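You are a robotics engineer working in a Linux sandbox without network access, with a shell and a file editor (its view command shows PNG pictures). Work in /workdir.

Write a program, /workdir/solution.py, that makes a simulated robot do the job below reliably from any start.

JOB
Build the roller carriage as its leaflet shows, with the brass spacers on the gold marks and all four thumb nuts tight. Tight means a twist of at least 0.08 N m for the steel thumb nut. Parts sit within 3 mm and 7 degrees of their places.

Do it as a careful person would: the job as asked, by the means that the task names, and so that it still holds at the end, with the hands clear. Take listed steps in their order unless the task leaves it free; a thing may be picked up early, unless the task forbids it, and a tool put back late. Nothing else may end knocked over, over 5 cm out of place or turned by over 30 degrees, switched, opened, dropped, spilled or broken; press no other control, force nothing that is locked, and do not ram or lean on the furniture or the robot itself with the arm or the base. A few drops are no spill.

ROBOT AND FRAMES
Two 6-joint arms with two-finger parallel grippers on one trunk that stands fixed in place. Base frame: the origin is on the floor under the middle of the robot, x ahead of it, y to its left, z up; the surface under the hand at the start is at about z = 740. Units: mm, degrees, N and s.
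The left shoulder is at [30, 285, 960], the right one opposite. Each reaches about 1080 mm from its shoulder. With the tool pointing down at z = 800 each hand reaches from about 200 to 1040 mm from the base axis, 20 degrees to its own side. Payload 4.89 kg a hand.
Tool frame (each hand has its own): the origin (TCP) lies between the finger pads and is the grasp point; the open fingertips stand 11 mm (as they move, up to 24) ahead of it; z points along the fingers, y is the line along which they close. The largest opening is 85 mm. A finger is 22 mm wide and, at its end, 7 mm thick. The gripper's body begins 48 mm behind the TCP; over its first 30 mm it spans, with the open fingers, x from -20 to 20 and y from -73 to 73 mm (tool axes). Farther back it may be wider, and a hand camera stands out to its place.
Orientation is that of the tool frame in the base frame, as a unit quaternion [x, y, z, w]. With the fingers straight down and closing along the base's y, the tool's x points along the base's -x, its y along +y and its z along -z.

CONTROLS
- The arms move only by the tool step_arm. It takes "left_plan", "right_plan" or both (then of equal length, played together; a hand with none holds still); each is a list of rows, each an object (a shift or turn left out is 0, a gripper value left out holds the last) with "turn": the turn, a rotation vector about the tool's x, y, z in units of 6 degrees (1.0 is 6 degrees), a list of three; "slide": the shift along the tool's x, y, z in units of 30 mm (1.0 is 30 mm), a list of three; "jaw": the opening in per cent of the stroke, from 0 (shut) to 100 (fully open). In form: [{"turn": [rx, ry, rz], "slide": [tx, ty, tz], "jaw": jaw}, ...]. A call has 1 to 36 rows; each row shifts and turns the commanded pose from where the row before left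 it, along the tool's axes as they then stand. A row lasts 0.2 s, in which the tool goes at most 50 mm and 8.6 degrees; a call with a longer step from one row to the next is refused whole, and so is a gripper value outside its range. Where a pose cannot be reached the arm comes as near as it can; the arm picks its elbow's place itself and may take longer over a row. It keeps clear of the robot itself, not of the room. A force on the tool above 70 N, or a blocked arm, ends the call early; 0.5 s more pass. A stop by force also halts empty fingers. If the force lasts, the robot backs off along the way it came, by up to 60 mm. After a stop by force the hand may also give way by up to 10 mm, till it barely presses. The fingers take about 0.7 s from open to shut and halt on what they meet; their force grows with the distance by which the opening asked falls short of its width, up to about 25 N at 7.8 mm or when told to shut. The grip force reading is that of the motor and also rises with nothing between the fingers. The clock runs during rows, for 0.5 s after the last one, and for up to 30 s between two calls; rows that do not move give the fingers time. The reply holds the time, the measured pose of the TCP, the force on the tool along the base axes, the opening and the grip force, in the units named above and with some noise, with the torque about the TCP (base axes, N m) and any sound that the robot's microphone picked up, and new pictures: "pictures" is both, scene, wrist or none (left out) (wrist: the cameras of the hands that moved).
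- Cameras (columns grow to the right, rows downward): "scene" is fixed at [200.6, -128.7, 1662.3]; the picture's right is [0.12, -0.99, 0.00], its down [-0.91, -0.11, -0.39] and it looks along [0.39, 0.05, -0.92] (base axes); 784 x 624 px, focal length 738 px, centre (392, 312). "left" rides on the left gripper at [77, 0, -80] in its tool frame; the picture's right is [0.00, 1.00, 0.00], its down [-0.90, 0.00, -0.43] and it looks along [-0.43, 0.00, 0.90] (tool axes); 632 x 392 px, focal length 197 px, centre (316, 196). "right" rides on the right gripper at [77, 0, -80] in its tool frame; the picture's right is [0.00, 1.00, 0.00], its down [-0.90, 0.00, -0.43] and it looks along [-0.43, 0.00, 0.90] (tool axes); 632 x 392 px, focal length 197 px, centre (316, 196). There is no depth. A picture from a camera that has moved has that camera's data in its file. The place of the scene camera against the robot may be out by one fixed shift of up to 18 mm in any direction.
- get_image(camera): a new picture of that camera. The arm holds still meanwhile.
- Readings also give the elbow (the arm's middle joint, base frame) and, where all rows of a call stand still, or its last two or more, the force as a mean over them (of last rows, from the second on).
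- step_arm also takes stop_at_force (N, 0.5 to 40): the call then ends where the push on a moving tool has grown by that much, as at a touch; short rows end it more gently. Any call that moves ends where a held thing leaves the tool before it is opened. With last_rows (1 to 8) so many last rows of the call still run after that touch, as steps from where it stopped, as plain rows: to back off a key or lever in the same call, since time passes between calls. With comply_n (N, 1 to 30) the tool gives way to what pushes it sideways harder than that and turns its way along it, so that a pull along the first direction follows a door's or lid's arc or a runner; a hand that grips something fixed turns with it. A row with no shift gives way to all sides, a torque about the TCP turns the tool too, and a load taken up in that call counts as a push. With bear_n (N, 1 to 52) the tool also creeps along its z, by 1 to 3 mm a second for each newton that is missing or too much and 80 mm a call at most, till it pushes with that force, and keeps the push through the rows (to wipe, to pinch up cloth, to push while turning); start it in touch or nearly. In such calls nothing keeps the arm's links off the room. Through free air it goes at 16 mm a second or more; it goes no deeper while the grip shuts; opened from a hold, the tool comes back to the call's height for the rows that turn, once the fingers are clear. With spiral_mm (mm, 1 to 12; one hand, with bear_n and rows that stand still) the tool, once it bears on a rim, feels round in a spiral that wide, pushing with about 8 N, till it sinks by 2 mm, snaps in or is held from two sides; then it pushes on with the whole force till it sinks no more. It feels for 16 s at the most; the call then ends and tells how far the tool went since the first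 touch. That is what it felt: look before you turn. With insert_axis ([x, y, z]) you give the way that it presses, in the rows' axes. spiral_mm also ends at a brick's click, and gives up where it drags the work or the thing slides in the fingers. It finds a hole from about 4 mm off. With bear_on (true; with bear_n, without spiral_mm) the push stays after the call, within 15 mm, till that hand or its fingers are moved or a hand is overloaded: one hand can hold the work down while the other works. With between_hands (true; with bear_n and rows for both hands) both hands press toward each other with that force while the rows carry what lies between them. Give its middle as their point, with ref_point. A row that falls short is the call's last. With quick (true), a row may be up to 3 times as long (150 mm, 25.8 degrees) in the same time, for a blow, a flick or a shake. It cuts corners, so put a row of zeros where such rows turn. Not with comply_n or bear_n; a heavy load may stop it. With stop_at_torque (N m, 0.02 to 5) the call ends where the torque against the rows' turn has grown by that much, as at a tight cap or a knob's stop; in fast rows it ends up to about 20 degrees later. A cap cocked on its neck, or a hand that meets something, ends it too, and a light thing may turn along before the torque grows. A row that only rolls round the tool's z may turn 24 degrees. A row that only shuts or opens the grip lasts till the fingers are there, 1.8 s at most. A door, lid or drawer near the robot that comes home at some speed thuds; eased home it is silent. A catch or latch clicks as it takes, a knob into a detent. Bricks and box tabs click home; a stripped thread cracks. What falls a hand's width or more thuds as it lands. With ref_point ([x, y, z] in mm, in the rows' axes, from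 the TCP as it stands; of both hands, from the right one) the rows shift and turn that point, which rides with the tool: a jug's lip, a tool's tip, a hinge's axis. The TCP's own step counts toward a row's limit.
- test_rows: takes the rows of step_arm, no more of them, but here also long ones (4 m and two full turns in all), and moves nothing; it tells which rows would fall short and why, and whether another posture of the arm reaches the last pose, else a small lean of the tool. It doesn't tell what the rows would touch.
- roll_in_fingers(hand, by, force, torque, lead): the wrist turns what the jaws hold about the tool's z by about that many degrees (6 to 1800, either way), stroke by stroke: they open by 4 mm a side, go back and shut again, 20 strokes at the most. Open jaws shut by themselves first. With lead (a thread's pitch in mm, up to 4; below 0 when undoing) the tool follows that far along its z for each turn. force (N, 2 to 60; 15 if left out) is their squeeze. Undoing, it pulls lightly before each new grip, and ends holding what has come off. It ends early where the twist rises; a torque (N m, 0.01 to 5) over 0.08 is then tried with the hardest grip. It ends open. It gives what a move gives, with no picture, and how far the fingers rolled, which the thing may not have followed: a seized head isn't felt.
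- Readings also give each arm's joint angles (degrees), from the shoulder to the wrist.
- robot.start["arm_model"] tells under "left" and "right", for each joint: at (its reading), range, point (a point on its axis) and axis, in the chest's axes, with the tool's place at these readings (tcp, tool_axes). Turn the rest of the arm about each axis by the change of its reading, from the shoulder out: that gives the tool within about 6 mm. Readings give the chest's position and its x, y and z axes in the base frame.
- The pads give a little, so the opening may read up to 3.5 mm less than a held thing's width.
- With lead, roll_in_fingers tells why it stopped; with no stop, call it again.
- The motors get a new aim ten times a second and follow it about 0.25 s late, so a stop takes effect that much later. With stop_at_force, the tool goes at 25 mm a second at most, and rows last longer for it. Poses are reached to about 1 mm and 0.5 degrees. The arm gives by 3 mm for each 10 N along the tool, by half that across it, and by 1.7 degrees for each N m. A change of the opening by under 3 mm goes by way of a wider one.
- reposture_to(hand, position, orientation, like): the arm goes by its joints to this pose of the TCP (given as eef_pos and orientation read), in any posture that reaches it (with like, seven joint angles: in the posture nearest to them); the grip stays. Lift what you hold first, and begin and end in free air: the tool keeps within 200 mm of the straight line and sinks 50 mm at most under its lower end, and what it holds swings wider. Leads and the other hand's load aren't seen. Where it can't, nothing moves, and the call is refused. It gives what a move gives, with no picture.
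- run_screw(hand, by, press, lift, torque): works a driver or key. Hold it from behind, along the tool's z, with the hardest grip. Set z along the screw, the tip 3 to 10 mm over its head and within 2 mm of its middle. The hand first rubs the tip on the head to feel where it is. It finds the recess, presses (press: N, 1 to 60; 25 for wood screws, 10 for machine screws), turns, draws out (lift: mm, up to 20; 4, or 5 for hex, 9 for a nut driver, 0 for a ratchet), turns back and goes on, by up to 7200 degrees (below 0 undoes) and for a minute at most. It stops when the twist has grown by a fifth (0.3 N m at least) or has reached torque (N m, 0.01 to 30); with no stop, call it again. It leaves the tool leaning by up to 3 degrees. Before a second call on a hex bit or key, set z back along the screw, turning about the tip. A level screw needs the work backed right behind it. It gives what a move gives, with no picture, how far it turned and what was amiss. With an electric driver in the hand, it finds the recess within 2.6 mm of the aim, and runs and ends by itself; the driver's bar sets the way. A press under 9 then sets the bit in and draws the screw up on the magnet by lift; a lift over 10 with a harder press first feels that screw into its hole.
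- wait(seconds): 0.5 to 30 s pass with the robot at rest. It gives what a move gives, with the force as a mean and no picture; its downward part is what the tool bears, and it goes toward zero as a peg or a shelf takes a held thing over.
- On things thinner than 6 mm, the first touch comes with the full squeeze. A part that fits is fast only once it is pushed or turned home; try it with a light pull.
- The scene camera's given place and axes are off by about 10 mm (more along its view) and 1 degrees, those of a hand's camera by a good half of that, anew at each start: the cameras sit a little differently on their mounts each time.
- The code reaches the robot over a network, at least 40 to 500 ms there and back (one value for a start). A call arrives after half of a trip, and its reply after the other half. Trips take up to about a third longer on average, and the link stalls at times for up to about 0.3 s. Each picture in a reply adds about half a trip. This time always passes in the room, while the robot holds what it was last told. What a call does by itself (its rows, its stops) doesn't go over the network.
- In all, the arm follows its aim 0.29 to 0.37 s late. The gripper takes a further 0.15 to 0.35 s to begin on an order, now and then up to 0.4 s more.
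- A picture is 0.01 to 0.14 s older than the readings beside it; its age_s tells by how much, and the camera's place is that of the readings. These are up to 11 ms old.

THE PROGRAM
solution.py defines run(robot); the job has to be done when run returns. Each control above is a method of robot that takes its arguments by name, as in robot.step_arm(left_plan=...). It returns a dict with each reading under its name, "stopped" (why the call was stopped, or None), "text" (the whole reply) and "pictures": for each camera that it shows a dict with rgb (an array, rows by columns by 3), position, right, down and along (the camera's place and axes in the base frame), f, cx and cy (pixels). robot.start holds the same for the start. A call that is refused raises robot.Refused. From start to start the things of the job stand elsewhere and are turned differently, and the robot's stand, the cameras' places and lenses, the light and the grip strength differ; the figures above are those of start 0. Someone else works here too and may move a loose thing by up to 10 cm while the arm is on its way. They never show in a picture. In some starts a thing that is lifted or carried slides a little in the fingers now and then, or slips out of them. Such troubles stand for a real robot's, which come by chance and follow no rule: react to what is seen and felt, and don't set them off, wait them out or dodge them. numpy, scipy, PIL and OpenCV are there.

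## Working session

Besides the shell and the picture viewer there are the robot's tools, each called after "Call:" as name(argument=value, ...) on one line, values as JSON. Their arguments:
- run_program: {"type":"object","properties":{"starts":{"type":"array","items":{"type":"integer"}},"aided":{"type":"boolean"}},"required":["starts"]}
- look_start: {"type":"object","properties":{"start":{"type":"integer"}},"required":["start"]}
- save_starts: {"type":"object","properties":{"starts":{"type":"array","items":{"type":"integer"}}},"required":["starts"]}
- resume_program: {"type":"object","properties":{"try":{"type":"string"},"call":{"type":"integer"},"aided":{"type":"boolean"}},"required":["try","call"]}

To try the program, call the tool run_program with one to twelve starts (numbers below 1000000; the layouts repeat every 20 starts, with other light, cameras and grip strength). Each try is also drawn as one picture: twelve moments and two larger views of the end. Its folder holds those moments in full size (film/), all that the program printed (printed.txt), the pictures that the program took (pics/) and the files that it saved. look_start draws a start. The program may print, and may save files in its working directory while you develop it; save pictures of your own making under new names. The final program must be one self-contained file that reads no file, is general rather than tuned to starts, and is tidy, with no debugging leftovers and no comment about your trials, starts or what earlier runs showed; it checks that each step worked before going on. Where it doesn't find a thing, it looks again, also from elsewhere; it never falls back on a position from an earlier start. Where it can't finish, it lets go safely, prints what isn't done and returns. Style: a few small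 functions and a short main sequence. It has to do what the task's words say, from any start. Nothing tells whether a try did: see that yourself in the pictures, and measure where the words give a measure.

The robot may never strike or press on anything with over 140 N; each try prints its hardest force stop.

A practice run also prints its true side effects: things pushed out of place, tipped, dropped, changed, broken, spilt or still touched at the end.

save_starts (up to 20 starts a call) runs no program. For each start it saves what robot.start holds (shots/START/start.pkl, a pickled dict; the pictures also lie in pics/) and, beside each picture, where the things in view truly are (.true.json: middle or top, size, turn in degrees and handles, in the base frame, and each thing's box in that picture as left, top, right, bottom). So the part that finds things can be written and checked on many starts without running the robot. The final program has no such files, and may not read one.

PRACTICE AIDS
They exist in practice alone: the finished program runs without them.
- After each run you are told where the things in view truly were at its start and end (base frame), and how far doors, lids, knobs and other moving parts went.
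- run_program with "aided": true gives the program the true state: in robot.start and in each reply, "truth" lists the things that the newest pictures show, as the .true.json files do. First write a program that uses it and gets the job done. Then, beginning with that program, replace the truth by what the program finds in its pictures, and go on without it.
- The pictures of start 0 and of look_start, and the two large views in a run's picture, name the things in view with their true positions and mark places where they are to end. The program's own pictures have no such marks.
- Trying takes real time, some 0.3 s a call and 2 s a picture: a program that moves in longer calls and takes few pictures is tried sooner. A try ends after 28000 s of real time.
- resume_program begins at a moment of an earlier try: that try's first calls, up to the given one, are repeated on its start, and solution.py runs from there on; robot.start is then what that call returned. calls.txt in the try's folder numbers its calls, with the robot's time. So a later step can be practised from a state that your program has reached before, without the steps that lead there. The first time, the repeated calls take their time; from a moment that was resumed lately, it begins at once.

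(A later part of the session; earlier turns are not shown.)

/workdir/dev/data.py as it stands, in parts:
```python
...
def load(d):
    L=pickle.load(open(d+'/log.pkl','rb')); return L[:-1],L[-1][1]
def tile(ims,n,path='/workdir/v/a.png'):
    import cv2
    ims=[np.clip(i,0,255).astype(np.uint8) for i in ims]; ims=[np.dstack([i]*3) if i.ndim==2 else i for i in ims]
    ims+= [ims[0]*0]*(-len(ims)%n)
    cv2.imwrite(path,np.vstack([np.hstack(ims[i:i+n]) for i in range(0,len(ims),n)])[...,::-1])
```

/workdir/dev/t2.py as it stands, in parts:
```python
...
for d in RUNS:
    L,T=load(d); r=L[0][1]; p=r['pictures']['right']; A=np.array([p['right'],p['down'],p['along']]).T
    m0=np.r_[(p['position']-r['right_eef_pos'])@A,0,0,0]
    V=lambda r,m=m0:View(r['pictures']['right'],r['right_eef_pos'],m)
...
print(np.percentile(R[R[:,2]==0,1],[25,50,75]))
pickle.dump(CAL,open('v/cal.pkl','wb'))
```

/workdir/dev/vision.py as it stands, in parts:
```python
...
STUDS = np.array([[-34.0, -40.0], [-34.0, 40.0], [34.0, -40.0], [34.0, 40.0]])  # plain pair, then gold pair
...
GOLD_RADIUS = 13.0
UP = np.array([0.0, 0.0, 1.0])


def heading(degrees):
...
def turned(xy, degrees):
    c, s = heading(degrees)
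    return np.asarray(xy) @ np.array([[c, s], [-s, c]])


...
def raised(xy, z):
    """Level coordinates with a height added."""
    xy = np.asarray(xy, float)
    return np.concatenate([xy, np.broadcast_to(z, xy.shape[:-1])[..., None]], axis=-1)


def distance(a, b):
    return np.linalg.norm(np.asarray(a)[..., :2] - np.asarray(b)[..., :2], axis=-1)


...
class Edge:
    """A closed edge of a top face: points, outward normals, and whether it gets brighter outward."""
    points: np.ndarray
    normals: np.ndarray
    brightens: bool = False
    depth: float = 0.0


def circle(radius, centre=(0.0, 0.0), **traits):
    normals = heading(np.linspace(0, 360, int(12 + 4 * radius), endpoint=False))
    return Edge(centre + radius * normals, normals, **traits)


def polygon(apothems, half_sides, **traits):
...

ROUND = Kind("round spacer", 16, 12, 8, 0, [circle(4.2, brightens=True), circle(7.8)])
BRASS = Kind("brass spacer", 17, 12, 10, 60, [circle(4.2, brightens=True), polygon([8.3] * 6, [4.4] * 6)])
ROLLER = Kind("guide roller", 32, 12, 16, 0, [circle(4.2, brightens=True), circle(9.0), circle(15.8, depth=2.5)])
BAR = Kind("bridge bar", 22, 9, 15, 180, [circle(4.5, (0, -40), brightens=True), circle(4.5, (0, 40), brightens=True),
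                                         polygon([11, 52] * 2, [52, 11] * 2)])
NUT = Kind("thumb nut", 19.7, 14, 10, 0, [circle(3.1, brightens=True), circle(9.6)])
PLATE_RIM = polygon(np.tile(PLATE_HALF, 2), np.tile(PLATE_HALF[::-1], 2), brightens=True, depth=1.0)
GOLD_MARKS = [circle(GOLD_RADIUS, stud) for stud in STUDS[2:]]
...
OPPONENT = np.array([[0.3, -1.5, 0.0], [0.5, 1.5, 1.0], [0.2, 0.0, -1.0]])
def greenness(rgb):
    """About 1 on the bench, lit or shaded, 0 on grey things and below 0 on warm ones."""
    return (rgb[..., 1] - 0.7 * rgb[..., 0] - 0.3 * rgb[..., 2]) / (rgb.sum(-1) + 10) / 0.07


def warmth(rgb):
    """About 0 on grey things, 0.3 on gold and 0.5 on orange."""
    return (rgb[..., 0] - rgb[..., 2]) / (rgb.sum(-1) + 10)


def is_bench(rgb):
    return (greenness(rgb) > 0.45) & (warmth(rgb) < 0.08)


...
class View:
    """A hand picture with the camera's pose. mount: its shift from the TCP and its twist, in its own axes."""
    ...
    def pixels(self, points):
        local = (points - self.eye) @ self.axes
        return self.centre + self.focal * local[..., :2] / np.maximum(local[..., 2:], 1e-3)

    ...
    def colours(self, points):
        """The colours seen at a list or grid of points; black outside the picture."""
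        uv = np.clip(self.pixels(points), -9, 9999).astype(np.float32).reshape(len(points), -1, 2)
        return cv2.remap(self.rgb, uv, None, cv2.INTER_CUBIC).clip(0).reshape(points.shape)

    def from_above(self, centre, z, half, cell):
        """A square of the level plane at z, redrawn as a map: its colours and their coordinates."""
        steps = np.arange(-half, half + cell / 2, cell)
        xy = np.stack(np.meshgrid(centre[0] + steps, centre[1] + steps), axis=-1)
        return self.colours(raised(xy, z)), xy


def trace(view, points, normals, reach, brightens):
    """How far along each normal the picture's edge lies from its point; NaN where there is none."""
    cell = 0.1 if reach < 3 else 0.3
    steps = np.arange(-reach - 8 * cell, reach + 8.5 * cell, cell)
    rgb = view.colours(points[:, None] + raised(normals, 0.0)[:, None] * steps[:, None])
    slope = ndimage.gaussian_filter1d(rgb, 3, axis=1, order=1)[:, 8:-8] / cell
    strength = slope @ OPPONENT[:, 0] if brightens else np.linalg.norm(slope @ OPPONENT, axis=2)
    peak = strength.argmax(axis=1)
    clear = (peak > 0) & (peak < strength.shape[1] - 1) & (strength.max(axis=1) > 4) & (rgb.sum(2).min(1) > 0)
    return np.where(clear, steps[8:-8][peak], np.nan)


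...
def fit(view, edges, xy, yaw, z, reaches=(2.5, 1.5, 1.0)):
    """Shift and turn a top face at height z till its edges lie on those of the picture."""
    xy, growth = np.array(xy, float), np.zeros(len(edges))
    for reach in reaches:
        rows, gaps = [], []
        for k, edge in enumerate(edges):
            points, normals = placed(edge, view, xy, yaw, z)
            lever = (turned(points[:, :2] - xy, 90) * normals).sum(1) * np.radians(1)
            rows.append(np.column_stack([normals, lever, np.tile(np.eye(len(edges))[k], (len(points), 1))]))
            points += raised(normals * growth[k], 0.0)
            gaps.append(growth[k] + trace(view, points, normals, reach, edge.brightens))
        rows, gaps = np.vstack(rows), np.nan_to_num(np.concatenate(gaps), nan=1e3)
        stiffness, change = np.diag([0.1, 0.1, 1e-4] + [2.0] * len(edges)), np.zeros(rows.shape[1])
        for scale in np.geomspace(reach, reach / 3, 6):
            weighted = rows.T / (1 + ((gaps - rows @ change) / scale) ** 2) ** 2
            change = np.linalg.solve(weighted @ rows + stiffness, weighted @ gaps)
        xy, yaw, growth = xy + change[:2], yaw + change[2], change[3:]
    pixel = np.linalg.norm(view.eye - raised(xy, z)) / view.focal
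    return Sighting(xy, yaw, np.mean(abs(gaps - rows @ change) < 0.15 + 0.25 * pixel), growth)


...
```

```bash
cd /workdir && python3 - <<'E'
s=open('dev/vision.py').read()
s=s.replace('''    """A closed edge of a top face: points, outward normals, and whether it gets brighter outward."""
    points: np.ndarray
    normals: np.ndarray
    brightens: bool = False
''','''    """A closed edge, depth under a top face. rising: the mix of red, green and blue that grows outward, if known."""
    points: np.ndarray
    normals: np.ndarray
    rising: tuple = None
''')
s=s.replace("UP = np.array([0.0, 0.0, 1.0])\n","UP = np.array([0.0, 0.0, 1.0])\nLIGHT, GREEN = (0.3, 0.5, 0.2), (-1.4, 2.0, -0.6)\n")
s=s.replace("brightens=True, depth=1.0","rising=GREEN, depth=1.0").replace("brightens=True","rising=LIGHT").replace("edge.brightens","edge.rising")
s=s.replace("reach, brightens):","reach, rising):").replace("slope @ OPPONENT[:, 0] if brightens else","slope @ rising if rising else")
s+='''

def edge_directions(rgb):
    """The direction of the edge in each cell of a map as a doubled angle (cos, sin), fading where it is plain."""
    tones = cv2.GaussianBlur(np.log(rgb + 20) @ OPPONENT.astype(np.float32), (0, 0), 0.7)
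    down, across = np.gradient(tones, axis=(0, 1))
    slope = across + 1j * down
    return (slope ** 2).sum(2) / ((abs(slope) ** 2).sum(2) + 0.04 ** 2)


def likeness(directions, edges, yaw):
    """How well the edges, turned by yaw, agree with the map's around each of its millimetre cells."""
    points = turned(np.vstack([edge.points for edge in edges]), yaw).round().astype(int)
    normals = turned(np.vstack([edge.normals for edge in edges]), yaw) @ [1, 1j]
    half = abs(points).max()
    stencil = np.zeros((2 * half + 1,) * 2, complex)
    np.add.at(stencil, (points[:, 1] + half, points[:, 0] + half), normals ** 2 / len(points))
    return cv2.filter2D(directions.real, -1, stencil.real) + cv2.filter2D(directions.imag, -1, stencil.imag)
'''
open('dev/vision.py','w').write(s)
E
python3 dev/t2.py > /dev/null
cat > dev/t4.py <<'E'
from vision import *; from data import *
import time
np.set_printoptions(suppress=True,precision=2,linewidth=160)
CAL=pickle.load(open('v/cal.pkl','rb'))
L,T=load(RUNS[0]); print(sorted(set(t['name'] for t in T)))
KINDS=[ROUND,BRASS,ROLLER,BAR,NUT]
out=[]
for d in RUNS:
    L,T=load(d); s=CAL[d]; t0=time.time(); n=0
    for i,(tag,r) in enumerate(L):
        if tag not in('survey','above','close'): continue
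        if tag!='survey' and i%2: continue
        n+=1
        v=View(r['pictures']['right'],r['right_eef_pos'],s[:6]); TT=r['truth']
        for kind in KINDS:
            z=s[6]+kind.height
            rgb,xy=v.from_above(v.eye,z,int(1.3*(v.eye[2]-z)),1); D=edge_directions(rgb)
            yaws=np.arange(0,kind.symmetry or 1,{60:10,180:2.5,0:1}[kind.symmetry])
            S=np.array([likeness(D,kind.edges,y) for y in yaws]); M=S.max(0)
            pk=(M==ndimage.maximum_filter(M,15))&(M>.3)
            got=[]
            for a,b in zip(*np.nonzero(pk)):
                f=fit(v,kind.edges,xy[a,b],yaws[S[:,a,b].argmax()],z,(1.8,1.2,1))
                near=min(TT,key=lambda t:distance(t['centre'],f.xy)); dd=distance(near['centre'],f.xy)
                ring=f.xy+turned(circle(6 if kind is not ROLLER else 12).points,f.yaw); c=np.median(v.colours(raised(ring,z)),axis=0)
                out.append(dict(d=d,i=i,tag=tag,kind=kind.name,score=M[a,b],sup=f.support,gr=f.growth,true=near['name'] if dd<3 else None,err=f.xy-near['centre'][:2],xy=f.xy,yaw=f.yaw,tyaw=near.get('yaw'),c=c,px=v.pixels(raised(f.xy,z)),rng=np.linalg.norm(v.eye-raised(f.xy,z))))
                got.append(f.xy)
            for t in TT:
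                if t['name'].split()[-1]==kind.name.split()[-1] and ('brass' in t['name'])==(kind is BRASS) and not any(distance(g,t['centre'])<3 for g in got):
                    px=v.pixels(raised(t['centre'][:2],z))
                    if 15<px[0]<617 and 15<px[1]<205 and abs(t['centre'][:2]-v.eye[:2]).max()<1.3*(v.eye[2]-z)-20: out.append(dict(d=d,i=i,tag=tag,kind=kind.name,score=0,sup=0,gr=np.zeros(len(kind.edges)),true=t['name'],xy=np.array(t['centre'][:2]),px=px,c=np.zeros(3),err=np.zeros(2),rng=0))
    print(d,n,(time.time()-t0)/n)
pickle.dump(out,open('v/det.pkl','wb'))
E
python3 dev/t4.py
```

```text
['black carriage plate', 'brass spacer', 'flat spares box inner wall', 'flat spares box left front ear', 'orange bridge bar', 'roller carriage leaflet', 'round spacer', 'steel thumb nut', 'white guide roller']
/workdir/runs/008_start1 12 3.180589238802592
/workdir/runs/009_start2 11 2.6308275786313144
/workdir/runs/009_start3 13 3.133698353400597
/workdir/runs/009_start4 13 3.1207237243652344
/workdir/runs/009_start5 13 2.4388868992145243
/workdir/runs/008_start6 12 2.243556002775828
/workdir/runs/009_start9 12 2.432205080986023
/workdir/runs/009_start11 11 2.34767840125344
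/workdir/runs/008_start12 11 2.268100478432395
/workdir/runs/008_start13 12 2.6869863073031106
/workdir/runs/009_start16 13 2.5636900204878588
/workdir/runs/009_start18 12 2.3865476648012796
```

```bash
cd /workdir && cat > dev/t5.py <<'E'
from vision import *; from data import *
np.set_printoptions(suppress=True,precision=2,linewidth=190)
O=pickle.load(open('v/det.pkl','rb'))
import collections
G=collections.defaultdict(list)
for o in O: G[o['kind'],str(o['true'])].append(o)
for k in sorted(G):
    g=[o for o in G[k] if o['score']>0]; pc=lambda f:np.percentile([f(o) for o in g],[0,5,50,95,100])
    print(k,len(g),'miss',len(G[k])-len(g),'score',pc(lambda o:o['score']),'sup',pc(lambda o:o['sup']),'warm',pc(lambda o:warmth(o['c'])))
    if k[0] in k[1]:
        print('      gr',*[pc(lambda o:o['gr'][j]) for j in range(len(g[0]['gr']))],'green',pc(lambda o:greenness(o['c'])),'err',pc(lambda o:np.hypot(*o['err'])))
E
python3 dev/t5.py
```

```text
('brass spacer', 'None') 1507 miss 0 score [0.3  0.3  0.36 0.59 0.83] sup [0.01 0.16 0.33 0.54 0.93] warm [-0.08 -0.05  0.01  0.46  0.52]
('brass spacer', 'brass spacer') 145 miss 0 score [0.44 0.67 0.86 0.91 0.94] sup [0.6  0.65 0.84 0.96 1.  ] warm [0.08 0.19 0.28 0.32 0.33]
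      gr [-0.87 -0.63 -0.16  0.28  0.46] [-0.47 -0.24  0.09  0.27  0.37] green [0.15 0.26 0.39 0.66 1.23] err [0.04 0.18 0.65 1.54 2.44]
('brass spacer', 'round spacer') 135 miss 0 score [0.32 0.53 0.81 0.88 0.89] sup [0.36 0.52 0.7  0.83 0.86] warm [-0.09 -0.06 -0.03 -0.01  0.01]
('brass spacer', 'steel thumb nut') 189 miss 0 score [0.3  0.52 0.65 0.79 0.83] sup [0.24 0.37 0.64 0.85 0.94] warm [-0.09 -0.08 -0.03 -0.01  0.03]
('brass spacer', 'white guide roller') 278 miss 0 score [0.33 0.51 0.69 0.82 0.88] sup [0.39 0.51 0.7  0.87 0.91] warm [-0.08 -0.06 -0.03 -0.01  0.01]
('bridge bar', 'None') 2282 miss 0 score [0.3  0.3  0.32 0.41 0.54] sup [0.   0.15 0.27 0.42 0.57] warm [-0.09 -0.05 -0.03  0.42  0.55]
('bridge bar', 'brass spacer') 1 miss 0 score [0.3 0.3 0.3 0.3 0.3] sup [0.16 0.16 0.16 0.16 0.16] warm [0.21 0.21 0.21 0.21 0.21]
('bridge bar', 'orange bridge bar') 144 miss 0 score [0.32 0.37 0.9  0.96 0.96] sup [0.34 0.41 0.85 0.97 0.99] warm [-0.03  0.    0.47  0.51  0.55]
      gr [-0.85 -0.58 -0.18  0.1   0.24] [-0.65 -0.51 -0.09  0.11  0.22] [-0.25 -0.08  0.08  0.3   0.84] green [-2.74 -2.47 -2.22  0.    0.55] err [0.04 0.19 0.55 1.24 1.64]
('bridge bar', 'round spacer') 1 miss 0 score [0.33 0.33 0.33 0.33 0.33] sup [0.33 0.33 0.33 0.33 0.33] warm [-0.02 -0.02 -0.02 -0.02 -0.02]
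('bridge bar', 'steel thumb nut') 1 miss 0 score [0.34 0.34 0.34 0.34 0.34] sup [0.25 0.25 0.25 0.25 0.25] warm [-0.02 -0.02 -0.02 -0.02 -0.02]
('guide roller', 'None') 506 miss 0 score [0.3  0.31 0.44 0.53 0.64] sup [0.09 0.2  0.27 0.46 0.64] warm [-0.07 -0.04  0.24  0.46  0.52]
('guide roller', 'brass spacer') 137 miss 0 score [0.34 0.39 0.49 0.57 0.59] sup [0.3  0.36 0.44 0.54 0.62] warm [-0.04 -0.04 -0.03  0.03  0.28]
('guide roller', 'round spacer') 127 miss 0 score [0.31 0.37 0.47 0.52 0.58] sup [0.23 0.36 0.49 0.58 0.64] warm [-0.05 -0.04 -0.04 -0.03 -0.02]
('guide roller', 'steel thumb nut') 191 miss 0 score [0.3  0.33 0.45 0.55 0.66] sup [0.23 0.3  0.51 0.63 0.67] warm [-0.07 -0.04 -0.04 -0.02  0.11]
('guide roller', 'white guide roller') 276 miss 0 score [0.32 0.52 0.76 0.87 0.93] sup [0.32 0.56 0.81 0.96 1.  ] warm [-0.02 -0.01  0.    0.01  0.02]
      gr [-0.53 -0.31  0.18  0.62  0.72] [-0.94 -0.63 -0.03  0.26  0.44] [-0.32  0.18  0.35  0.49  0.62] green [0.15 0.2  0.24 0.29 0.33] err [0.04 0.19 0.74 1.74 2.63]
('round spacer', 'None') 1671 miss 0 score [0.3  0.3  0.36 0.59 0.76] sup [0.03 0.15 0.3  0.54 0.94] warm [-0.08 -0.05  0.    0.46  0.53]
('round spacer', 'brass spacer') 145 miss 0 score [0.39 0.65 0.83 0.87 0.9 ] sup [0.49 0.55 0.68 0.82 0.86] warm [0.08 0.19 0.28 0.32 0.33]
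('round spacer', 'round spacer') 135 miss 0 score [0.31 0.56 0.89 0.96 0.97] sup [0.37 0.59 0.83 0.98 1.  ] warm [-0.09 -0.06 -0.03 -0.01  0.01]
      gr [-0.64 -0.44 -0.    0.49  0.64] [-0.41 -0.21  0.13  0.33  0.42] green [0.08 0.17 0.24 0.35 0.58] err [0.04 0.13 0.51 1.33 1.91]
('round spacer', 'steel thumb nut') 175 miss 0 score [0.33 0.46 0.55 0.69 0.73] sup [0.24 0.28 0.51 0.92 1.  ] warm [-0.09 -0.08 -0.03 -0.01  0.03]
('round spacer', 'white guide roller') 277 miss 0 score [0.33 0.52 0.68 0.85 0.93] sup [0.37 0.46 0.77 0.99 1.  ] warm [-0.08 -0.06 -0.03 -0.01  0.01]
('thumb nut', 'None') 1034 miss 0 score [0.3  0.3  0.38 0.59 0.8 ] sup [0.09 0.18 0.28 0.49 0.78] warm [-0.08 -0.04  0.02  0.48  0.53]
('thumb nut', 'brass spacer') 140 miss 0 score [0.34 0.56 0.81 0.88 0.9 ] sup [0.34 0.42 0.64 0.78 0.84] warm [0.09 0.19 0.29 0.33 0.33]
('thumb nut', 'orange bridge bar') 1 miss 0 score [0.3 0.3 0.3 0.3 0.3] sup [0.11 0.11 0.11 0.11 0.11] warm [0.48 0.48 0.48 0.48 0.48]
('thumb nut', 'round spacer') 122 miss 0 score [0.33 0.54 0.68 0.79 0.83] sup [0.23 0.3  0.55 0.85 0.99] warm [-0.08 -0.06 -0.03 -0.01  0.  ]
('thumb nut', 'steel thumb nut') 251 miss 0 score [0.3  0.65 0.86 0.96 0.98] sup [0.32 0.6  0.85 0.99 1.  ] warm [-0.09 -0.07 -0.03  0.    0.03]
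      gr [-0.67 -0.46  0.    0.33  0.44] [-0.43 -0.08  0.11  0.34  0.59] green [-0.11  0.1   0.21  0.32  0.51] err [0.04 0.16 0.64 1.59 2.12]
('thumb nut', 'white guide roller') 269 miss 0 score [0.31 0.48 0.68 0.79 0.89] sup [0.3  0.54 0.72 0.92 0.99] warm [-0.08 -0.06 -0.03 -0.01  0.01]
```

```bash
cd /workdir && ls shots/0 shots/0/pics; cat > dev/t6.py <<'E'
from vision import *
import json,glob
np.set_printoptions(suppress=True,precision=0,linewidth=190)
def outline(t):
    c=np.array(t['centre'][:2]); n=t['name']
    if 'plate' in n: return c+turned(polygon([58,62]*2,[73,68]*2).points,t['yaw'])
    if 'bridge' in n: return c+turned(polygon([11,52]*2,[61,13]*2).points,t['yaw'])
    return c+circle(min(t['size'][:2])/2).points
for s in range(20):
    T={}
    for f in glob.glob(f'shots/{s}/**/*.true.json',recursive=True):
        J=json.load(open(f)); J=J if isinstance(J,list) else J.get('things',J)
        for t in J: T[t['name'],tuple(t['centre'])]=t
    T=list(T.values()); P=[t for t in T if 'plate' in t['name']][0]; Lf=[t for t in T if 'carriage leaflet' in t['name']][0]
    parts=[t for t in T if any(k in t['name'] for k in ('spacer','guide','thumb','bridge'))]
    gap=lambda a,b: distance(outline(a)[:,None],outline(b)[None]).min()
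    X=np.array([t['centre'][:2] for t in parts]); studs=P['centre'][:2]+turned(STUDS,P['yaw'])
    print(s,len(parts),'plate',P['centre'][:2],P['yaw'],'gap',round(min(gap(a,b) for a in parts for b in parts if a is not b)),'toplate',round(min(gap(a,P) for a in parts)),'tostud',round(distance(X[:,None],studs[None]).min()),'far',round(distance(X,P['centre']).max()),'reachR',np.sort(distance(X,[60,-420]))[-4:],'studR',distance(studs,[60,-420]).max().round(),'studL',distance(studs,[60,420]).max().round(),'leaf',Lf['centre'][:2],Lf['yaw'],[tuple(x.tolist()) for x in X if distance(x,[60,-420])>895])
E
python3 dev/t6.py
```

```text
shots/0:
pics
start.pkl

shots/0/pics:
000_left.json
000_left.png
000_left.true.json
000_right.json
000_right.png
000_right.true.json
000_scene.json
000_scene.png
000_scene.true.jsonTraceback (most recent call last):
  File "/workdir/dev/t6.py", line 14, in <module>
    T=list(T.values()); P=[t for t in T if 'plate' in t['name']][0]; Lf=[t for t in T if 'carriage leaflet' in t['name']][0]
                                                                        ~~~~~~~~~~~~~~~~~~~~~~~~~~~~~~~~~~~~~~~~~~~~~~~~~^^^
IndexError: list index out of range
```

```bash
cd /workdir && sed -i "s/Lf=\[t for t in T if 'carriage leaflet' in t\['name'\]\]\[0\]/Lf=([t for t in T if 'carriage leaflet' in t['name']]+[dict(centre=[0,0],yaw=0)])[0]/" dev/t6.py && python3 dev/t6.py
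```

```text
0 14 plate [487.0, 5.0] 64.0 gap 26 toplate 24 tostud 62 far 308 reachR [714. 727. 759. 792.] studR 648.0 studL 644.0 leaf [0, 0] 0 []
1 14 plate [610.0, 7.0] -60.0 gap 24 toplate 31 tostud 69 far 329 reachR [693. 722. 735. 774.] studR 741.0 studL 735.0 leaf [787.0, 177.0] -29.0 []
2 14 plate [630.0, 73.0] -142.0 gap 20 toplate 25 tostud 65 far 259 reachR [846. 857. 859. 924.] studR 791.0 studL 717.0 leaf [902.0, 270.0] -39.0 [(740.0, 205.0)]
3 14 plate [564.0, 65.0] -53.0 gap 21 toplate 35 tostud 76 far 264 reachR [798. 817. 818. 841.] studR 744.0 studL 662.0 leaf [0, 0] 0 []
4 14 plate [690.0, -38.0] 146.0 gap 20 toplate 56 tostud 97 far 307 reachR [724. 783. 842. 886.] studR 787.0 studL 815.0 leaf [0, 0] 0 []
5 14 plate [755.0, -6.0] 80.0 gap 23 toplate 39 tostud 82 far 366 reachR [844. 848. 895. 903.] studR 861.0 studL 865.0 leaf [903.0, 189.0] -50.0 [(615.0, 292.0)]
6 14 plate [632.0, -19.0] -27.0 gap 32 toplate 34 tostud 64 far 316 reachR [683. 693. 725. 833.] studR 750.0 studL 762.0 leaf [799.0, 166.0] -45.0 []
7 14 plate [628.0, 17.0] -35.0 gap 26 toplate 64 tostud 102 far 309 reachR [781. 818. 839. 845.] studR 765.0 studL 732.0 leaf [873.0, 164.0] -42.0 []
8 14 plate [565.0, 145.0] 43.0 gap 26 toplate 44 tostud 88 far 263 reachR [915. 916. 943. 966.] studR 796.0 studL 624.0 leaf [0, 0] 0 [(617.0, 306.0), (526.0, 369.0), (827.0, 129.0), (582.0, 393.0), (651.0, 259.0)]
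9 14 plate [670.0, -39.0] -8.0 gap 28 toplate 29 tostud 66 far 288 reachR [678. 731. 742. 851.] studR 771.0 studL 813.0 leaf [0, 0] 0 []
10 14 plate [586.0, 6.0] 158.0 gap 24 toplate 31 tostud 65 far 320 reachR [810. 813. 817. 826.] studR 728.0 studL 714.0 leaf [747.0, 310.0] -53.0 []
11 14 plate [662.0, 15.0] -46.0 gap 22 toplate 27 tostud 67 far 284 reachR [823. 870. 880. 948.] studR 788.0 studL 768.0 leaf [907.0, 222.0] -57.0 [(936.0, -58.0)]
12 14 plate [575.0, -82.0] -111.0 gap 29 toplate 39 tostud 81 far 276 reachR [648. 673. 794. 827.] studR 667.0 studL 770.0 leaf [0, 0] 0 []
13 14 plate [323.0, 33.0] -10.0 gap 22 toplate 29 tostud 72 far 311 reachR [654. 666. 683. 687.] studR 573.0 studL 520.0 leaf [740.0, -16.0] -93.0 []
14 14 plate [567.0, -50.0] 127.0 gap 24 toplate 44 tostud 84 far 259 reachR [746. 753. 780. 790.] studR 669.0 studL 733.0 leaf [800.0, 150.0] -48.0 []
15 14 plate [446.0, 59.0] -50.0 gap 24 toplate 34 tostud 80 far 408 reachR [772. 823. 860. 867.] studR 661.0 studL 568.0 leaf [818.0, 279.0] -51.0 []
16 14 plate [527.0, 74.0] -45.0 gap 26 toplate 22 tostud 55 far 271 reachR [756. 771. 775. 831.] studR 721.0 studL 622.0 leaf [739.0, 290.0] -43.0 []
17 14 plate [688.0, 61.0] -147.0 gap 31 toplate 19 tostud 61 far 322 reachR [863. 892. 897. 948.] studR 829.0 studL 775.0 leaf [0, 0] 0 [(589.0, 367.0), (830.0, 40.0)]
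18 14 plate [643.0, 32.0] -51.0 gap 33 toplate 21 tostud 53 far 300 reachR [842. 852. 869. 883.] studR 779.0 studL 745.0 leaf [0, 0] 0 []
19 14 plate [579.0, 1.0] 131.0 gap 26 toplate 33 tostud 75 far 296 reachR [699. 702. 750. 772.] studR 710.0 studL 708.0 leaf [781.0, 197.0] -35.0 []
```

```bash
cd /workdir && cat > dev/t5.py <<'E'
from vision import *; from data import *
np.set_printoptions(suppress=True,precision=2,linewidth=190)
O=pickle.load(open('v/det.pkl','rb')); CAL=pickle.load(open('v/cal.pkl','rb'))
import collections
V=collections.defaultdict(list)
for o in O: V[o['d'],o['i']].append(o)
def merit(o):
    w=warmth(o['c']); k=o['kind']
    ok=k=='bridge bar' or (not is_bench(o['c']) and (0.06<w<0.38 if k=='brass spacer' else w<0.06))
    return (o['score']+o['sup'])/2-0.3*np.clip(abs(o['gr'])-.5,0,9).sum() if ok else 0
C=collections.Counter(); bad=[]
for key,os in V.items():
    acc=[]
    for o in sorted(os,key=lambda o:-merit(o)-(o['kind']=='guide roller')):
        if merit(o)>.55 and all(distance(o['xy'],a['xy'])>14 for a in acc): acc.append(o)
    for o in acc:
        good=o['kind'] in str(o['true']); C[o['tag'],good]+=1
        if not good: bad.append(('FP',o))
    for o in os:
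        if o['kind'] in str(o['true']) and not any(distance(o['xy'],a['xy'])<5 for a in acc) and 25<o['px'][1]<205 and 25<o['px'][0]<607: bad.append(('MISS',o))
print(C); ims=[]; cache={}
for n,(w,o) in enumerate(bad):
    print(n,w,o['d'][-7:],o['tag'],o['kind'],'|',o['true'],round(o['score'],2),round(o['sup'],2),o['gr'],o['px'].round(),round(o['rng']))
    if o['d'] not in cache: cache={o['d']:load(o['d'])[0]}
    im=cache[o['d']][o['i']][1]['pictures']['right']['rgb']; im=cv2.resize(cv2.getRectSubPix(im,(64,64),tuple(o['px'].tolist())),None,fx=3,fy=3,interpolation=cv2.INTER_CUBIC)
    cv2.putText(im,f"{n} {w} {o['kind'][:7]}",(2,14),0,.5,(255,0,0),1); ims.append(im)
tile(ims,10)
E
python3 dev/t5.py
```

```text
Counter({('survey', True): 529, ('above', True): 227, ('close', True): 143, ('survey', False): 14, ('above', False): 5})
0 FP _start1 survey round spacer | white guide roller 0.49 0.9 [0.44 0.44] [ 32. 169.] 418
1 FP _start3 survey brass spacer | None 0.52 0.66 [-0.25  0.18] [456. 258.] 397
2 FP _start4 survey round spacer | None 0.7 0.52 [-0.14 -0.08] [411. 259.] 359
3 FP _start5 survey round spacer | None 0.62 0.59 [-0.45 -0.12] [401. 272.] 358
4 FP _start6 survey round spacer | white guide roller 0.59 0.55 [0.2  0.21] [351. 265.] 318
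5 FP _start6 survey round spacer | None 0.75 0.58 [-0.12 -0.03] [393. 254.] 323
6 FP _start6 survey round spacer | None 0.72 0.49 [-0.08 -0.11] [355. 267.] 325
7 FP _start9 survey brass spacer | None 0.5 0.61 [-0.26 -0.31] [447. 283.] 426
8 FP _start9 survey brass spacer | None 0.56 0.54 [ 0.33 -0.03] [327. 111.] 240
9 FP _start9 above round spacer | white guide roller 0.4 0.87 [0.54 0.69] [ 32. 140.] 301
10 FP start12 survey round spacer | None 0.75 0.54 [ 0.02 -0.17] [274. 259.] 332
11 FP start12 survey round spacer | None 0.72 0.51 [ 0.   -0.21] [238. 246.] 330
12 FP start13 above thumb nut | white guide roller 0.6 0.59 [-0.05 -0.54] [ 36. 157.] 281
13 MISS start13 above bridge bar | orange bridge bar 0.52 0.57 [-0.17  0.    0.04] [180.  25.] 194
14 FP start13 above round spacer | white guide roller 0.7 0.51 [-0.42 -0.21] [404. 265.] 250
15 FP start16 survey round spacer | None 0.76 0.58 [-0.15 -0.03] [397. 249.] 326
16 FP start16 survey round spacer | None 0.69 0.52 [-0.18 -0.1 ] [360. 263.] 327
17 FP start16 above round spacer | None 0.67 0.49 [-0.42  0.05] [422. 266.] 257
18 FP start18 survey brass spacer | None 0.55 0.57 [-0.29  0.01] [421. 289.] 398
19 FP start18 above thumb nut | white guide roller 0.66 0.76 [-0.04 -0.54] [ 98. 246.] 303
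```

View /workdir/v/a.png

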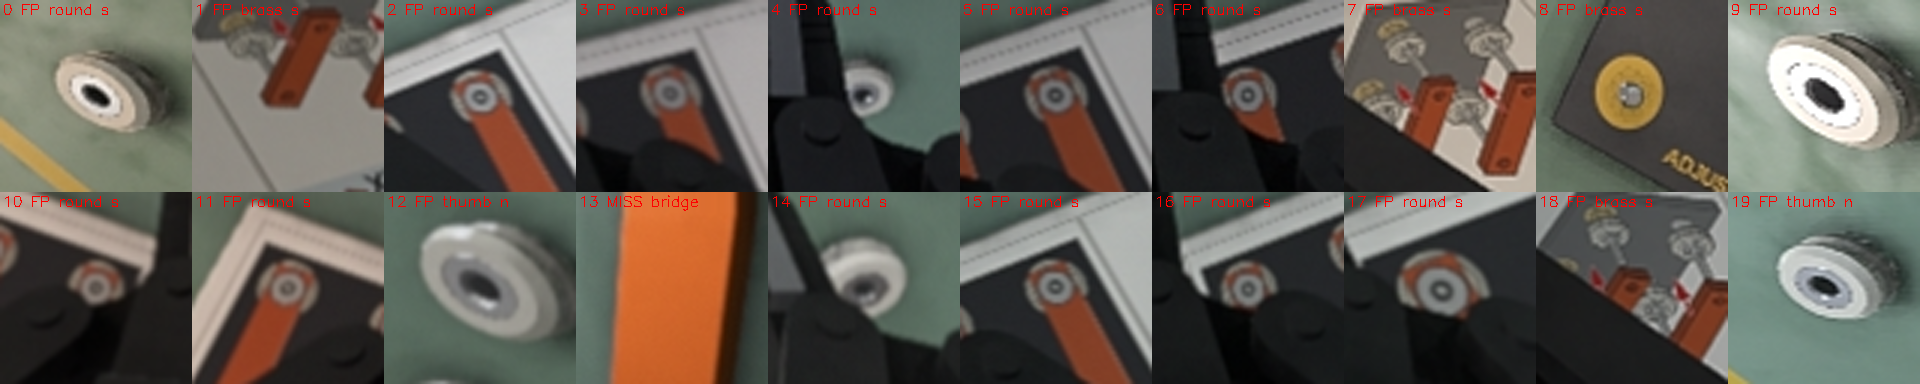

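```bash
cd /workdir && ls runs/009_start5 runs/009_start5/pics | head -20; df -h /workdir | tail -1; du -sh runs; cat runs/009_start5/pics/002_right.json; cat > dev/t6.py <<'E'
from vision import *; from data import *
L,T=load(RUNS[4]); print(L[3][1]['text'][:1500]); print([k for k in L[3][1]])
for d in RUNS:
    L,T=load(d); print(d[-7:],[round(r['right_eef_pos'][2]-790,1) for t,r in L if t=='close'],[round(r['right_eef_pos'][2]-834,1) for t,r in L if t=='above'])
E
python3 dev/t6.py; grep -h -A1 -i "stop [A-Za-z]" runs/00[567]_start0/printed.txt | grep -v "stop None" | cut -c1-330 | awk 'length>5' | head -24
```

```text
runs/009_start5:
calls.txt
film
film.png
log.pkl
pics
printed.txt
solution.py

runs/009_start5/pics:
000_left.json
000_left.png
000_right.json
000_right.png
000_scene.json
000_scene.png
004_right.json
004_right.png
006_right.json
006_right.png
/dev/vda        252G  2.0G   80G   3% /
508M	runs
time_s: 16.7
left_eef_pos: [339.9, 419.7, 1099.5]
left_orientation: [0.0, 1.0, 0.0, 0.0]
left_wrist_force: [0.5, -0.4, -0.1]
left_moment: [0.01, 0.01, -0.01]
left_gripper_width: 85.0
left_finger_force: 0.1
left_joint angles: [-28.5, -35.2, 0.0, 120.2, 85.0, 90.0, -28.5]
left_elbow: [-150.0, 296.3, 1307.4]
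right_eef_pos: [745.9, -88.6, 859.2]
right_orientation: [0.421, 0.907, 0.0, 0.001]
right_wrist_force: [0.4, 0.9, -1.1]
right_moment: [0.02, -0.02, -0.01]
right_gripper_width: 0.3
right_finger_force: 27.0
right_joint angles: [15.7, 43.8, 0.0, 71.1, 115.0, 90.1, 65.5]
right_elbow: [340.7, -329.9, 1267.6]
right joints allow a turn about the tool's z of: [110.0, -240.0]
chest position: [0.1, 0.0, 960.2]
chest axes: [[1.0, 0.0, 0.0], [0.0, 1.0, -0.0001], [0.0, 0.0001, 1.0]]
['stopped', 'text', 'time_s', 'left_eef_pos', 'left_orientation', 'left_wrist_force', 'left_moment', 'left_gripper_width', 'left_finger_force', 'left_joint angles', 'left_elbow', 'right_eef_pos', 'right_orientation', 'right_wrist_force', 'right_moment', 'right_gripper_width', 'right_finger_force', 'right_joint angles', 'right_elbow', "right joints allow a turn about the tool's z of", 'chest position', 'chest axes', 'truth', 'pictures']
_start1 [0.6, -1.1, -0.1, 0.5, 0.3, 1.4, 0.2, 0.7] [-1.1, -0.8, 0.2, 0.7, 1.0, -0.2]
_start2 [2.3, 1.1, -1.5, -1.2, 4.2] [2.5, -0.9, -1.1, -1.4, -0.3, -0.4, -2.2, -2.8]
_start3 [1.9, 2.1, 0.1, -0.6, -0.4, 0.0, 1.1, -1.1] [0.1, -0.3, -0.9, 0.8, 0.7, 0.9]
_start4 [-0.6, -0.4, -0.7, -0.4, -1.3, -0.7, -0.5, -0.6, 0.5, 0.1] [-0.2, -0.8, -0.8, -0.7]
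_start5 [0.6, 0.3, 0.4, 0.3, -0.6, -0.7, -1.3, -0.2, 0.1] [-0.2, -0.7, 0.5, 0.4]
_start6 [3.0, 0.9, 1.2, -1.5, -2.1, 1.8, -3.2, 1.3] [1.0, 0.7, -0.6, 3.8, 2.2, -1.0]
_start9 [1.2, 2.3, -2.2, 0.9, 1.0, 0.4, 1.4, -0.9] [0.3, -1.1, -0.1, -0.6, 2.7, 0.6]
start11 [1.4, -1.0, -0.7, 0.1, 0.4] [1.3, 0.0, 0.1, 0.3, 0.6, -0.2, 0.2, 0.3]
start12 [0.5, -0.5, 0.2, 1.1, -0.4, 0.3, 0.5, 1.5, 0.3] [0.5, -0.2, -0.1, 1.1, -0.4]
start13 [1.6, -0.7, -0.2, -0.7, 1.4, -0.7] [-0.1, -0.3, -0.4, -0.6, 0.3, -0.2, 0.5, -0.2]
start16 [-1.4, 1.8, 1.3] [-2.6, -1.7, 2.1, 0.3, -0.9, 0.2, 0.2, -2.2, -2.6, -3.9, 2.5]
start18 [-2.7, -0.2, 2.0, -1.7, -0.6, -0.6, -0.1] [0.1, -2.6, -2.5, -1.8, -1.6, -0.9, -1.7]
   T [('black car', [487.0, 5.0, 770.0], 64.0, 0), ('round spa', [429.0, -122.0, 746.0], -29.0, 0)]
   T [('black car', [487.0, 5.0, 770.0], 64.0, 0), ('round spa', [509.0, -41.0, 821.0], -29.0, 0)]
16.9 r insert [508.  -42.8 806. ] rt2.9 -> [508.3 -43.2 806. ] rot [-0.11 -0.23 -0.11] F [2.4, -2.6, -1.6] M [-0.03, -0.04, 0.02] w 16.1 g 25.3 stop stopped in row 15 (right hand): the force on the tool changed by as much as was asked; the commanded pose now lies on the row's line, as far along as the tool got
   T [('black car', [486.0, 5.0, 770.0], 64.0, 0), ('round spa', [507.0, -43.0, 786.0], -29.0, 0)]
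   T [('black car', [486.0, 5.0, 770.0], 64.0, 0), ('round spa', [508.0, -43.0, 756.0], -36.0, 0)]
   T [('black car', [486.0, 5.0, 770.0], 64.0, 0), ('round spa', [577.0, -164.0, 746.0], -1.0, 0)]
   T [('black car', [486.0, 5.0, 770.0], 64.0, 0), ('round spa', [436.0, -7.0, 818.0], -1.0, 0)]
34.2 r insert [436.   -8.  807.8] rt2.7 -> [435.5  -7.8 807.8] rot [-0.11  0.11 -0.11] F [-1.3, -0.4, -0.2] M [-0.01, 0.03, 0.01] w 16.3 g 24.5 stop stopped in row 14 (right hand): the force on the tool changed by as much as was asked; the commanded pose now lies on the row's line, as far along as the tool got
   T [('black car', [486.0, 5.0, 770.0], 64.0, 0), ('round spa', [436.0, -8.0, 787.0], -1.0, 0)]
   T [('black car', [486.0, 5.0, 770.0], 64.0, 0), ('round spa', [435.0, -8.0, 756.0], 1.0, 0)]
   T [('black car', [486.0, 5.0, 770.0], 64.0, 0), ('white gui', [448.0, -168.0, 746.0], -48.0, 0)]
   T [('black car', [486.0, 5.0, 770.0], 64.0, 0), ('round spa', [508.0, -43.0, 756.0], -36.0, 0), ('white gui', [507.0, -42.0, 820.0], -48.0, 0)]
53.7 r insert [508.  -42.8 788.2] rt5.6 -> [507.6 -42.9 788.2] rot [ 0.    0.   -0.11] F [1.0, 0.0, 1.2] M [0.02, -0.05, -0.03] w 31.2 g 24.4 stop stopped in row 23 (right hand): the force on the tool changed by as much as was asked; the commanded pose now lies on the row's line, as far along as the tool got
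   T [('black car', [486.0, 5.0, 770.0], 64.0, 0), ('round spa', [508.0, -43.0, 756.0], -36.0, 0), ('white gui', [508.0, -43.0, 768.0], -48.0, 0)]
   T [('black car', [486.0, 5.0, 770.0], 64.0, 0), ('round spa', [508.0, -43.0, 756.0], -36.0, 0), ('white gui', [508.0, -43.0, 768.0], -48.0, 0)]
   T [('black car', [486.0, 5.0, 770.0], 64.0, 0), ('white gui', [401.0, -81.0, 746.0], 119.0, 0)]
   T [('black car', [486.0, 5.0, 770.0], 64.0, 0), ('round spa', [435.0, -8.0, 756.0], 1.0, 0), ('white gui', [436.0, -7.0, 819.0], 119.0, 0)]
71.0 r insert [436.   -8.  806.8] rt3.5 -> [435.7  -7.7 806.8] rot [-0.11  0.11 -0.11] F [-0.1, -1.1, 0.7] M [-0.05, 0.03, -0.01] w 32.0 g 24.7 stop stopped in row 15 (right hand): the force on the tool changed by as much as was asked; the commanded pose now lies on the row's line, as far along as the tool got
   T [('black car', [486.0, 5.0, 770.0], 64.0, 0), ('round spa', [435.0, -8.0, 756.0], 1.0, 0), ('white gui', [436.0, -8.0, 787.0], 119.0, 0)]
   T [('black car', [486.0, 5.0, 770.0], 64.0, 0), ('round spa', [435.0, -8.0, 756.0], 1.0, 0), ('white gui', [436.0, -8.0, 768.0], 126.0, 0)]
   T [('black car', [486.0, 5.0, 770.0], 64.0, 0), ('orange br', [540.0, -99.0, 745.0], 141.0, 0)]
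   T [('black car', [486.0, 5.0, 770.0], 64.0, 0), ('orange br', [471.0, -24.0, 819.0], 64.0, 1)]
90.0 r insert [472.  -25.4 808.5] rt3.4 -> [472.4 -24.8 808.5] rot [-0.25 -0.06  0.26] F [0.7, -3.6, 1.2] M [-0.02, 0.01, 0.1] w 22.0 g 24.5 stop stopped in row 14 (right hand): the force on the tool changed by as much as was asked; the commanded pose now lies on the row's line, as far along as the tool got
   T [('black car', [486.0, 5.0, 770.0], 64.0, 0), ('orange br', [471.0, -24.0, 786.0], 65.0, 0)]cat: runs/009_start5/pics/002_right.json: No such file or directory
```

```bash
cd /workdir && tail -30 dev/vision.py && grep -h ">>" runs/00[567]_start0/printed.txt | cut -c1-420 | sed 's/[0-9.-]\+/N/g' | sort | uniq -c | sort -rn | head -14; grep -h -o "stop stopped.*" runs/00[567]_start0/printed.txt | sed 's/[0-9.]\+/N/g' | sort | uniq -c; cat runs/009_start5/pics/004_right.json; head -8 runs/009_start5/calls.txt | cut -c1-200; tail -32 runs/007_start0/solution.py
```

```text
        marks, top = [], solution[6] + PLATE_THICKNESS
        for view in views:
            view.remount(solution[:6])
            seen = fit(view, [PLATE_RIM], solution[7:9], solution[9], top, reaches)
            for edge in [PLATE_RIM] + GOLD_MARKS:
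                points, normals = placed(edge, view, seen.xy, seen.yaw, top)
                gaps = trace(view, points, normals, 1.5 * reaches[-1], edge.rising)
                found = ~np.isnan(gaps)
                marks.append((view, edge, found, view.pixels((points + raised(normals * gaps[:, None], 0.0))[found])))
        result = least_squares(misfit, solution, args=(marks,), loss="cauchy", f_scale=reaches[-1] / 5)
        solution = result.x
    return solution, np.median(abs(result.fun)), marks, result.fun[10:]


def edge_directions(rgb):
    """The direction of the edge in each cell of a map as a doubled angle (cos, sin), fading where it is plain."""
    tones = cv2.GaussianBlur(np.log(rgb + 20) @ OPPONENT.astype(np.float32), (0, 0), 0.7)
    down, across = np.gradient(tones, axis=(0, 1))
    slope = across + 1j * down
    return (slope ** 2).sum(2) / ((abs(slope) ** 2).sum(2) + 0.04 ** 2)


def likeness(directions, edges, yaw):
    """How well the edges, turned by yaw, agree with the map's around each of its millimetre cells."""
    points = turned(np.vstack([edge.points for edge in edges]), yaw).round().astype(int)
    normals = turned(np.vstack([edge.normals for edge in edges]), yaw) @ [1, 1j]
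    half = abs(points).max()
    stencil = np.zeros((2 * half + 1,) * 2, complex)
    np.add.at(stencil, (points[:, 1] + half, points[:, 0] + half), normals ** 2 / len(points))
    return cv2.filter2D(directions.real, -1, stencil.real) + cv2.filter2D(directions.imag, -1, stencil.imag)
      3    >> ['fingers rolled: N', 'strokes: N']
      2    >> ['the right tool went since the first touch: [N, N, N]']
      1    >> ['fingers rolled: N', 'strokes: N', 'stopped: the twist at the wrist rose to the torque asked for']
      2 stop stopped in row N (right hand): it sank and bears again, or is held from two sides; the commanded pose is now the measured one
      8 stop stopped in row N (right hand): the force on the tool changed by as much as was asked; the commanded pose now lies on the row's line, as far along as the tool got
{"position": [350.8, -0.6, 1180.5], "right": [0.0021, 1.0, 0.0008], "down": [0.9007, -0.0023, 0.4343], "along": [0.4343, -0.0002, -0.9007], "f": 196.6, "cx": 316.0, "cy": 196.0, "age_s": 0.043}1 1.1 s step_arm
2 2.5 s step_arm
3 5.0 s step_arm
4 7.3 s step_arm
5 9.6 s step_arm
6 11.7 s step_arm
7 13.8 s step_arm
8 16.7 s step_arm
    def shot(tag):
        r=g.snap(h,tag); g.last['truth']=r['truth']; truth(g,s,12)
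    def feel():
        g.last=robot.wait(seconds=1); a.say('feel')
    def roll(by,lead=0,rate=24,**k):
        n=int(np.ceil(abs(by)/rate)); t=time.time(); j0=g.last[h+'_joint angles'][6]
        g.step(h,[{'turn':[0,0,by/n/6],'slide':[0,0,lead*by/360/n/30]}]*n,**k)
        print(f"{g.last['time_s']:.1f} roll {by} rt {time.time()-t:.1f} did {g.last[h+'_joint angles'][6]-j0:.0f}",[g.last[h+k] for k in ('_eef_pos','_wrist_force','_moment','_gripper_width')],g.last['stopped'],[l for l in g.last['text'].split('\n') if not l.startswith(('left','right','time_s','chest','stopped in'))])
    try:
        a.go([*s,812],step=1,stop_at_force=4,tag='in')
        g.step(h,[{}]*1,bear_n=6,spiral_mm=2); a.say('spiral')
        g.step(h,[{'jaw':33},{'slide':[0,0,-.1]}])
        for i in range(9):
            roll(-(g.last[h+'_joint angles'][6]+150))
            g.step(h,[{'jaw':19}])
            roll(300,1,stop_at_torque=.08)
            if g.last['stopped']: 
                feel()
                if i>=6: break
            g.step(h,[{'jaw':33}])
        shot('s')
        g.step(h,[{'jaw':33}])
        roll(-(g.last[h+'_joint angles'][6]))
        for tq in (.12,.18):
            a.jaw(0); roll(72,0,rate=3,stop_at_torque=tq); shot('t'); a.jaw(33)
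        a.jaw(0)
        for i in range(6): roll(-3,0); shot('u')
        a.jaw(33)
        for tq in (.2,.3,.5):
            a.jaw(0); roll(60,0,rate=3,stop_at_torque=tq); shot('t'); a.jaw(33)
    finally:
        g.save()
```

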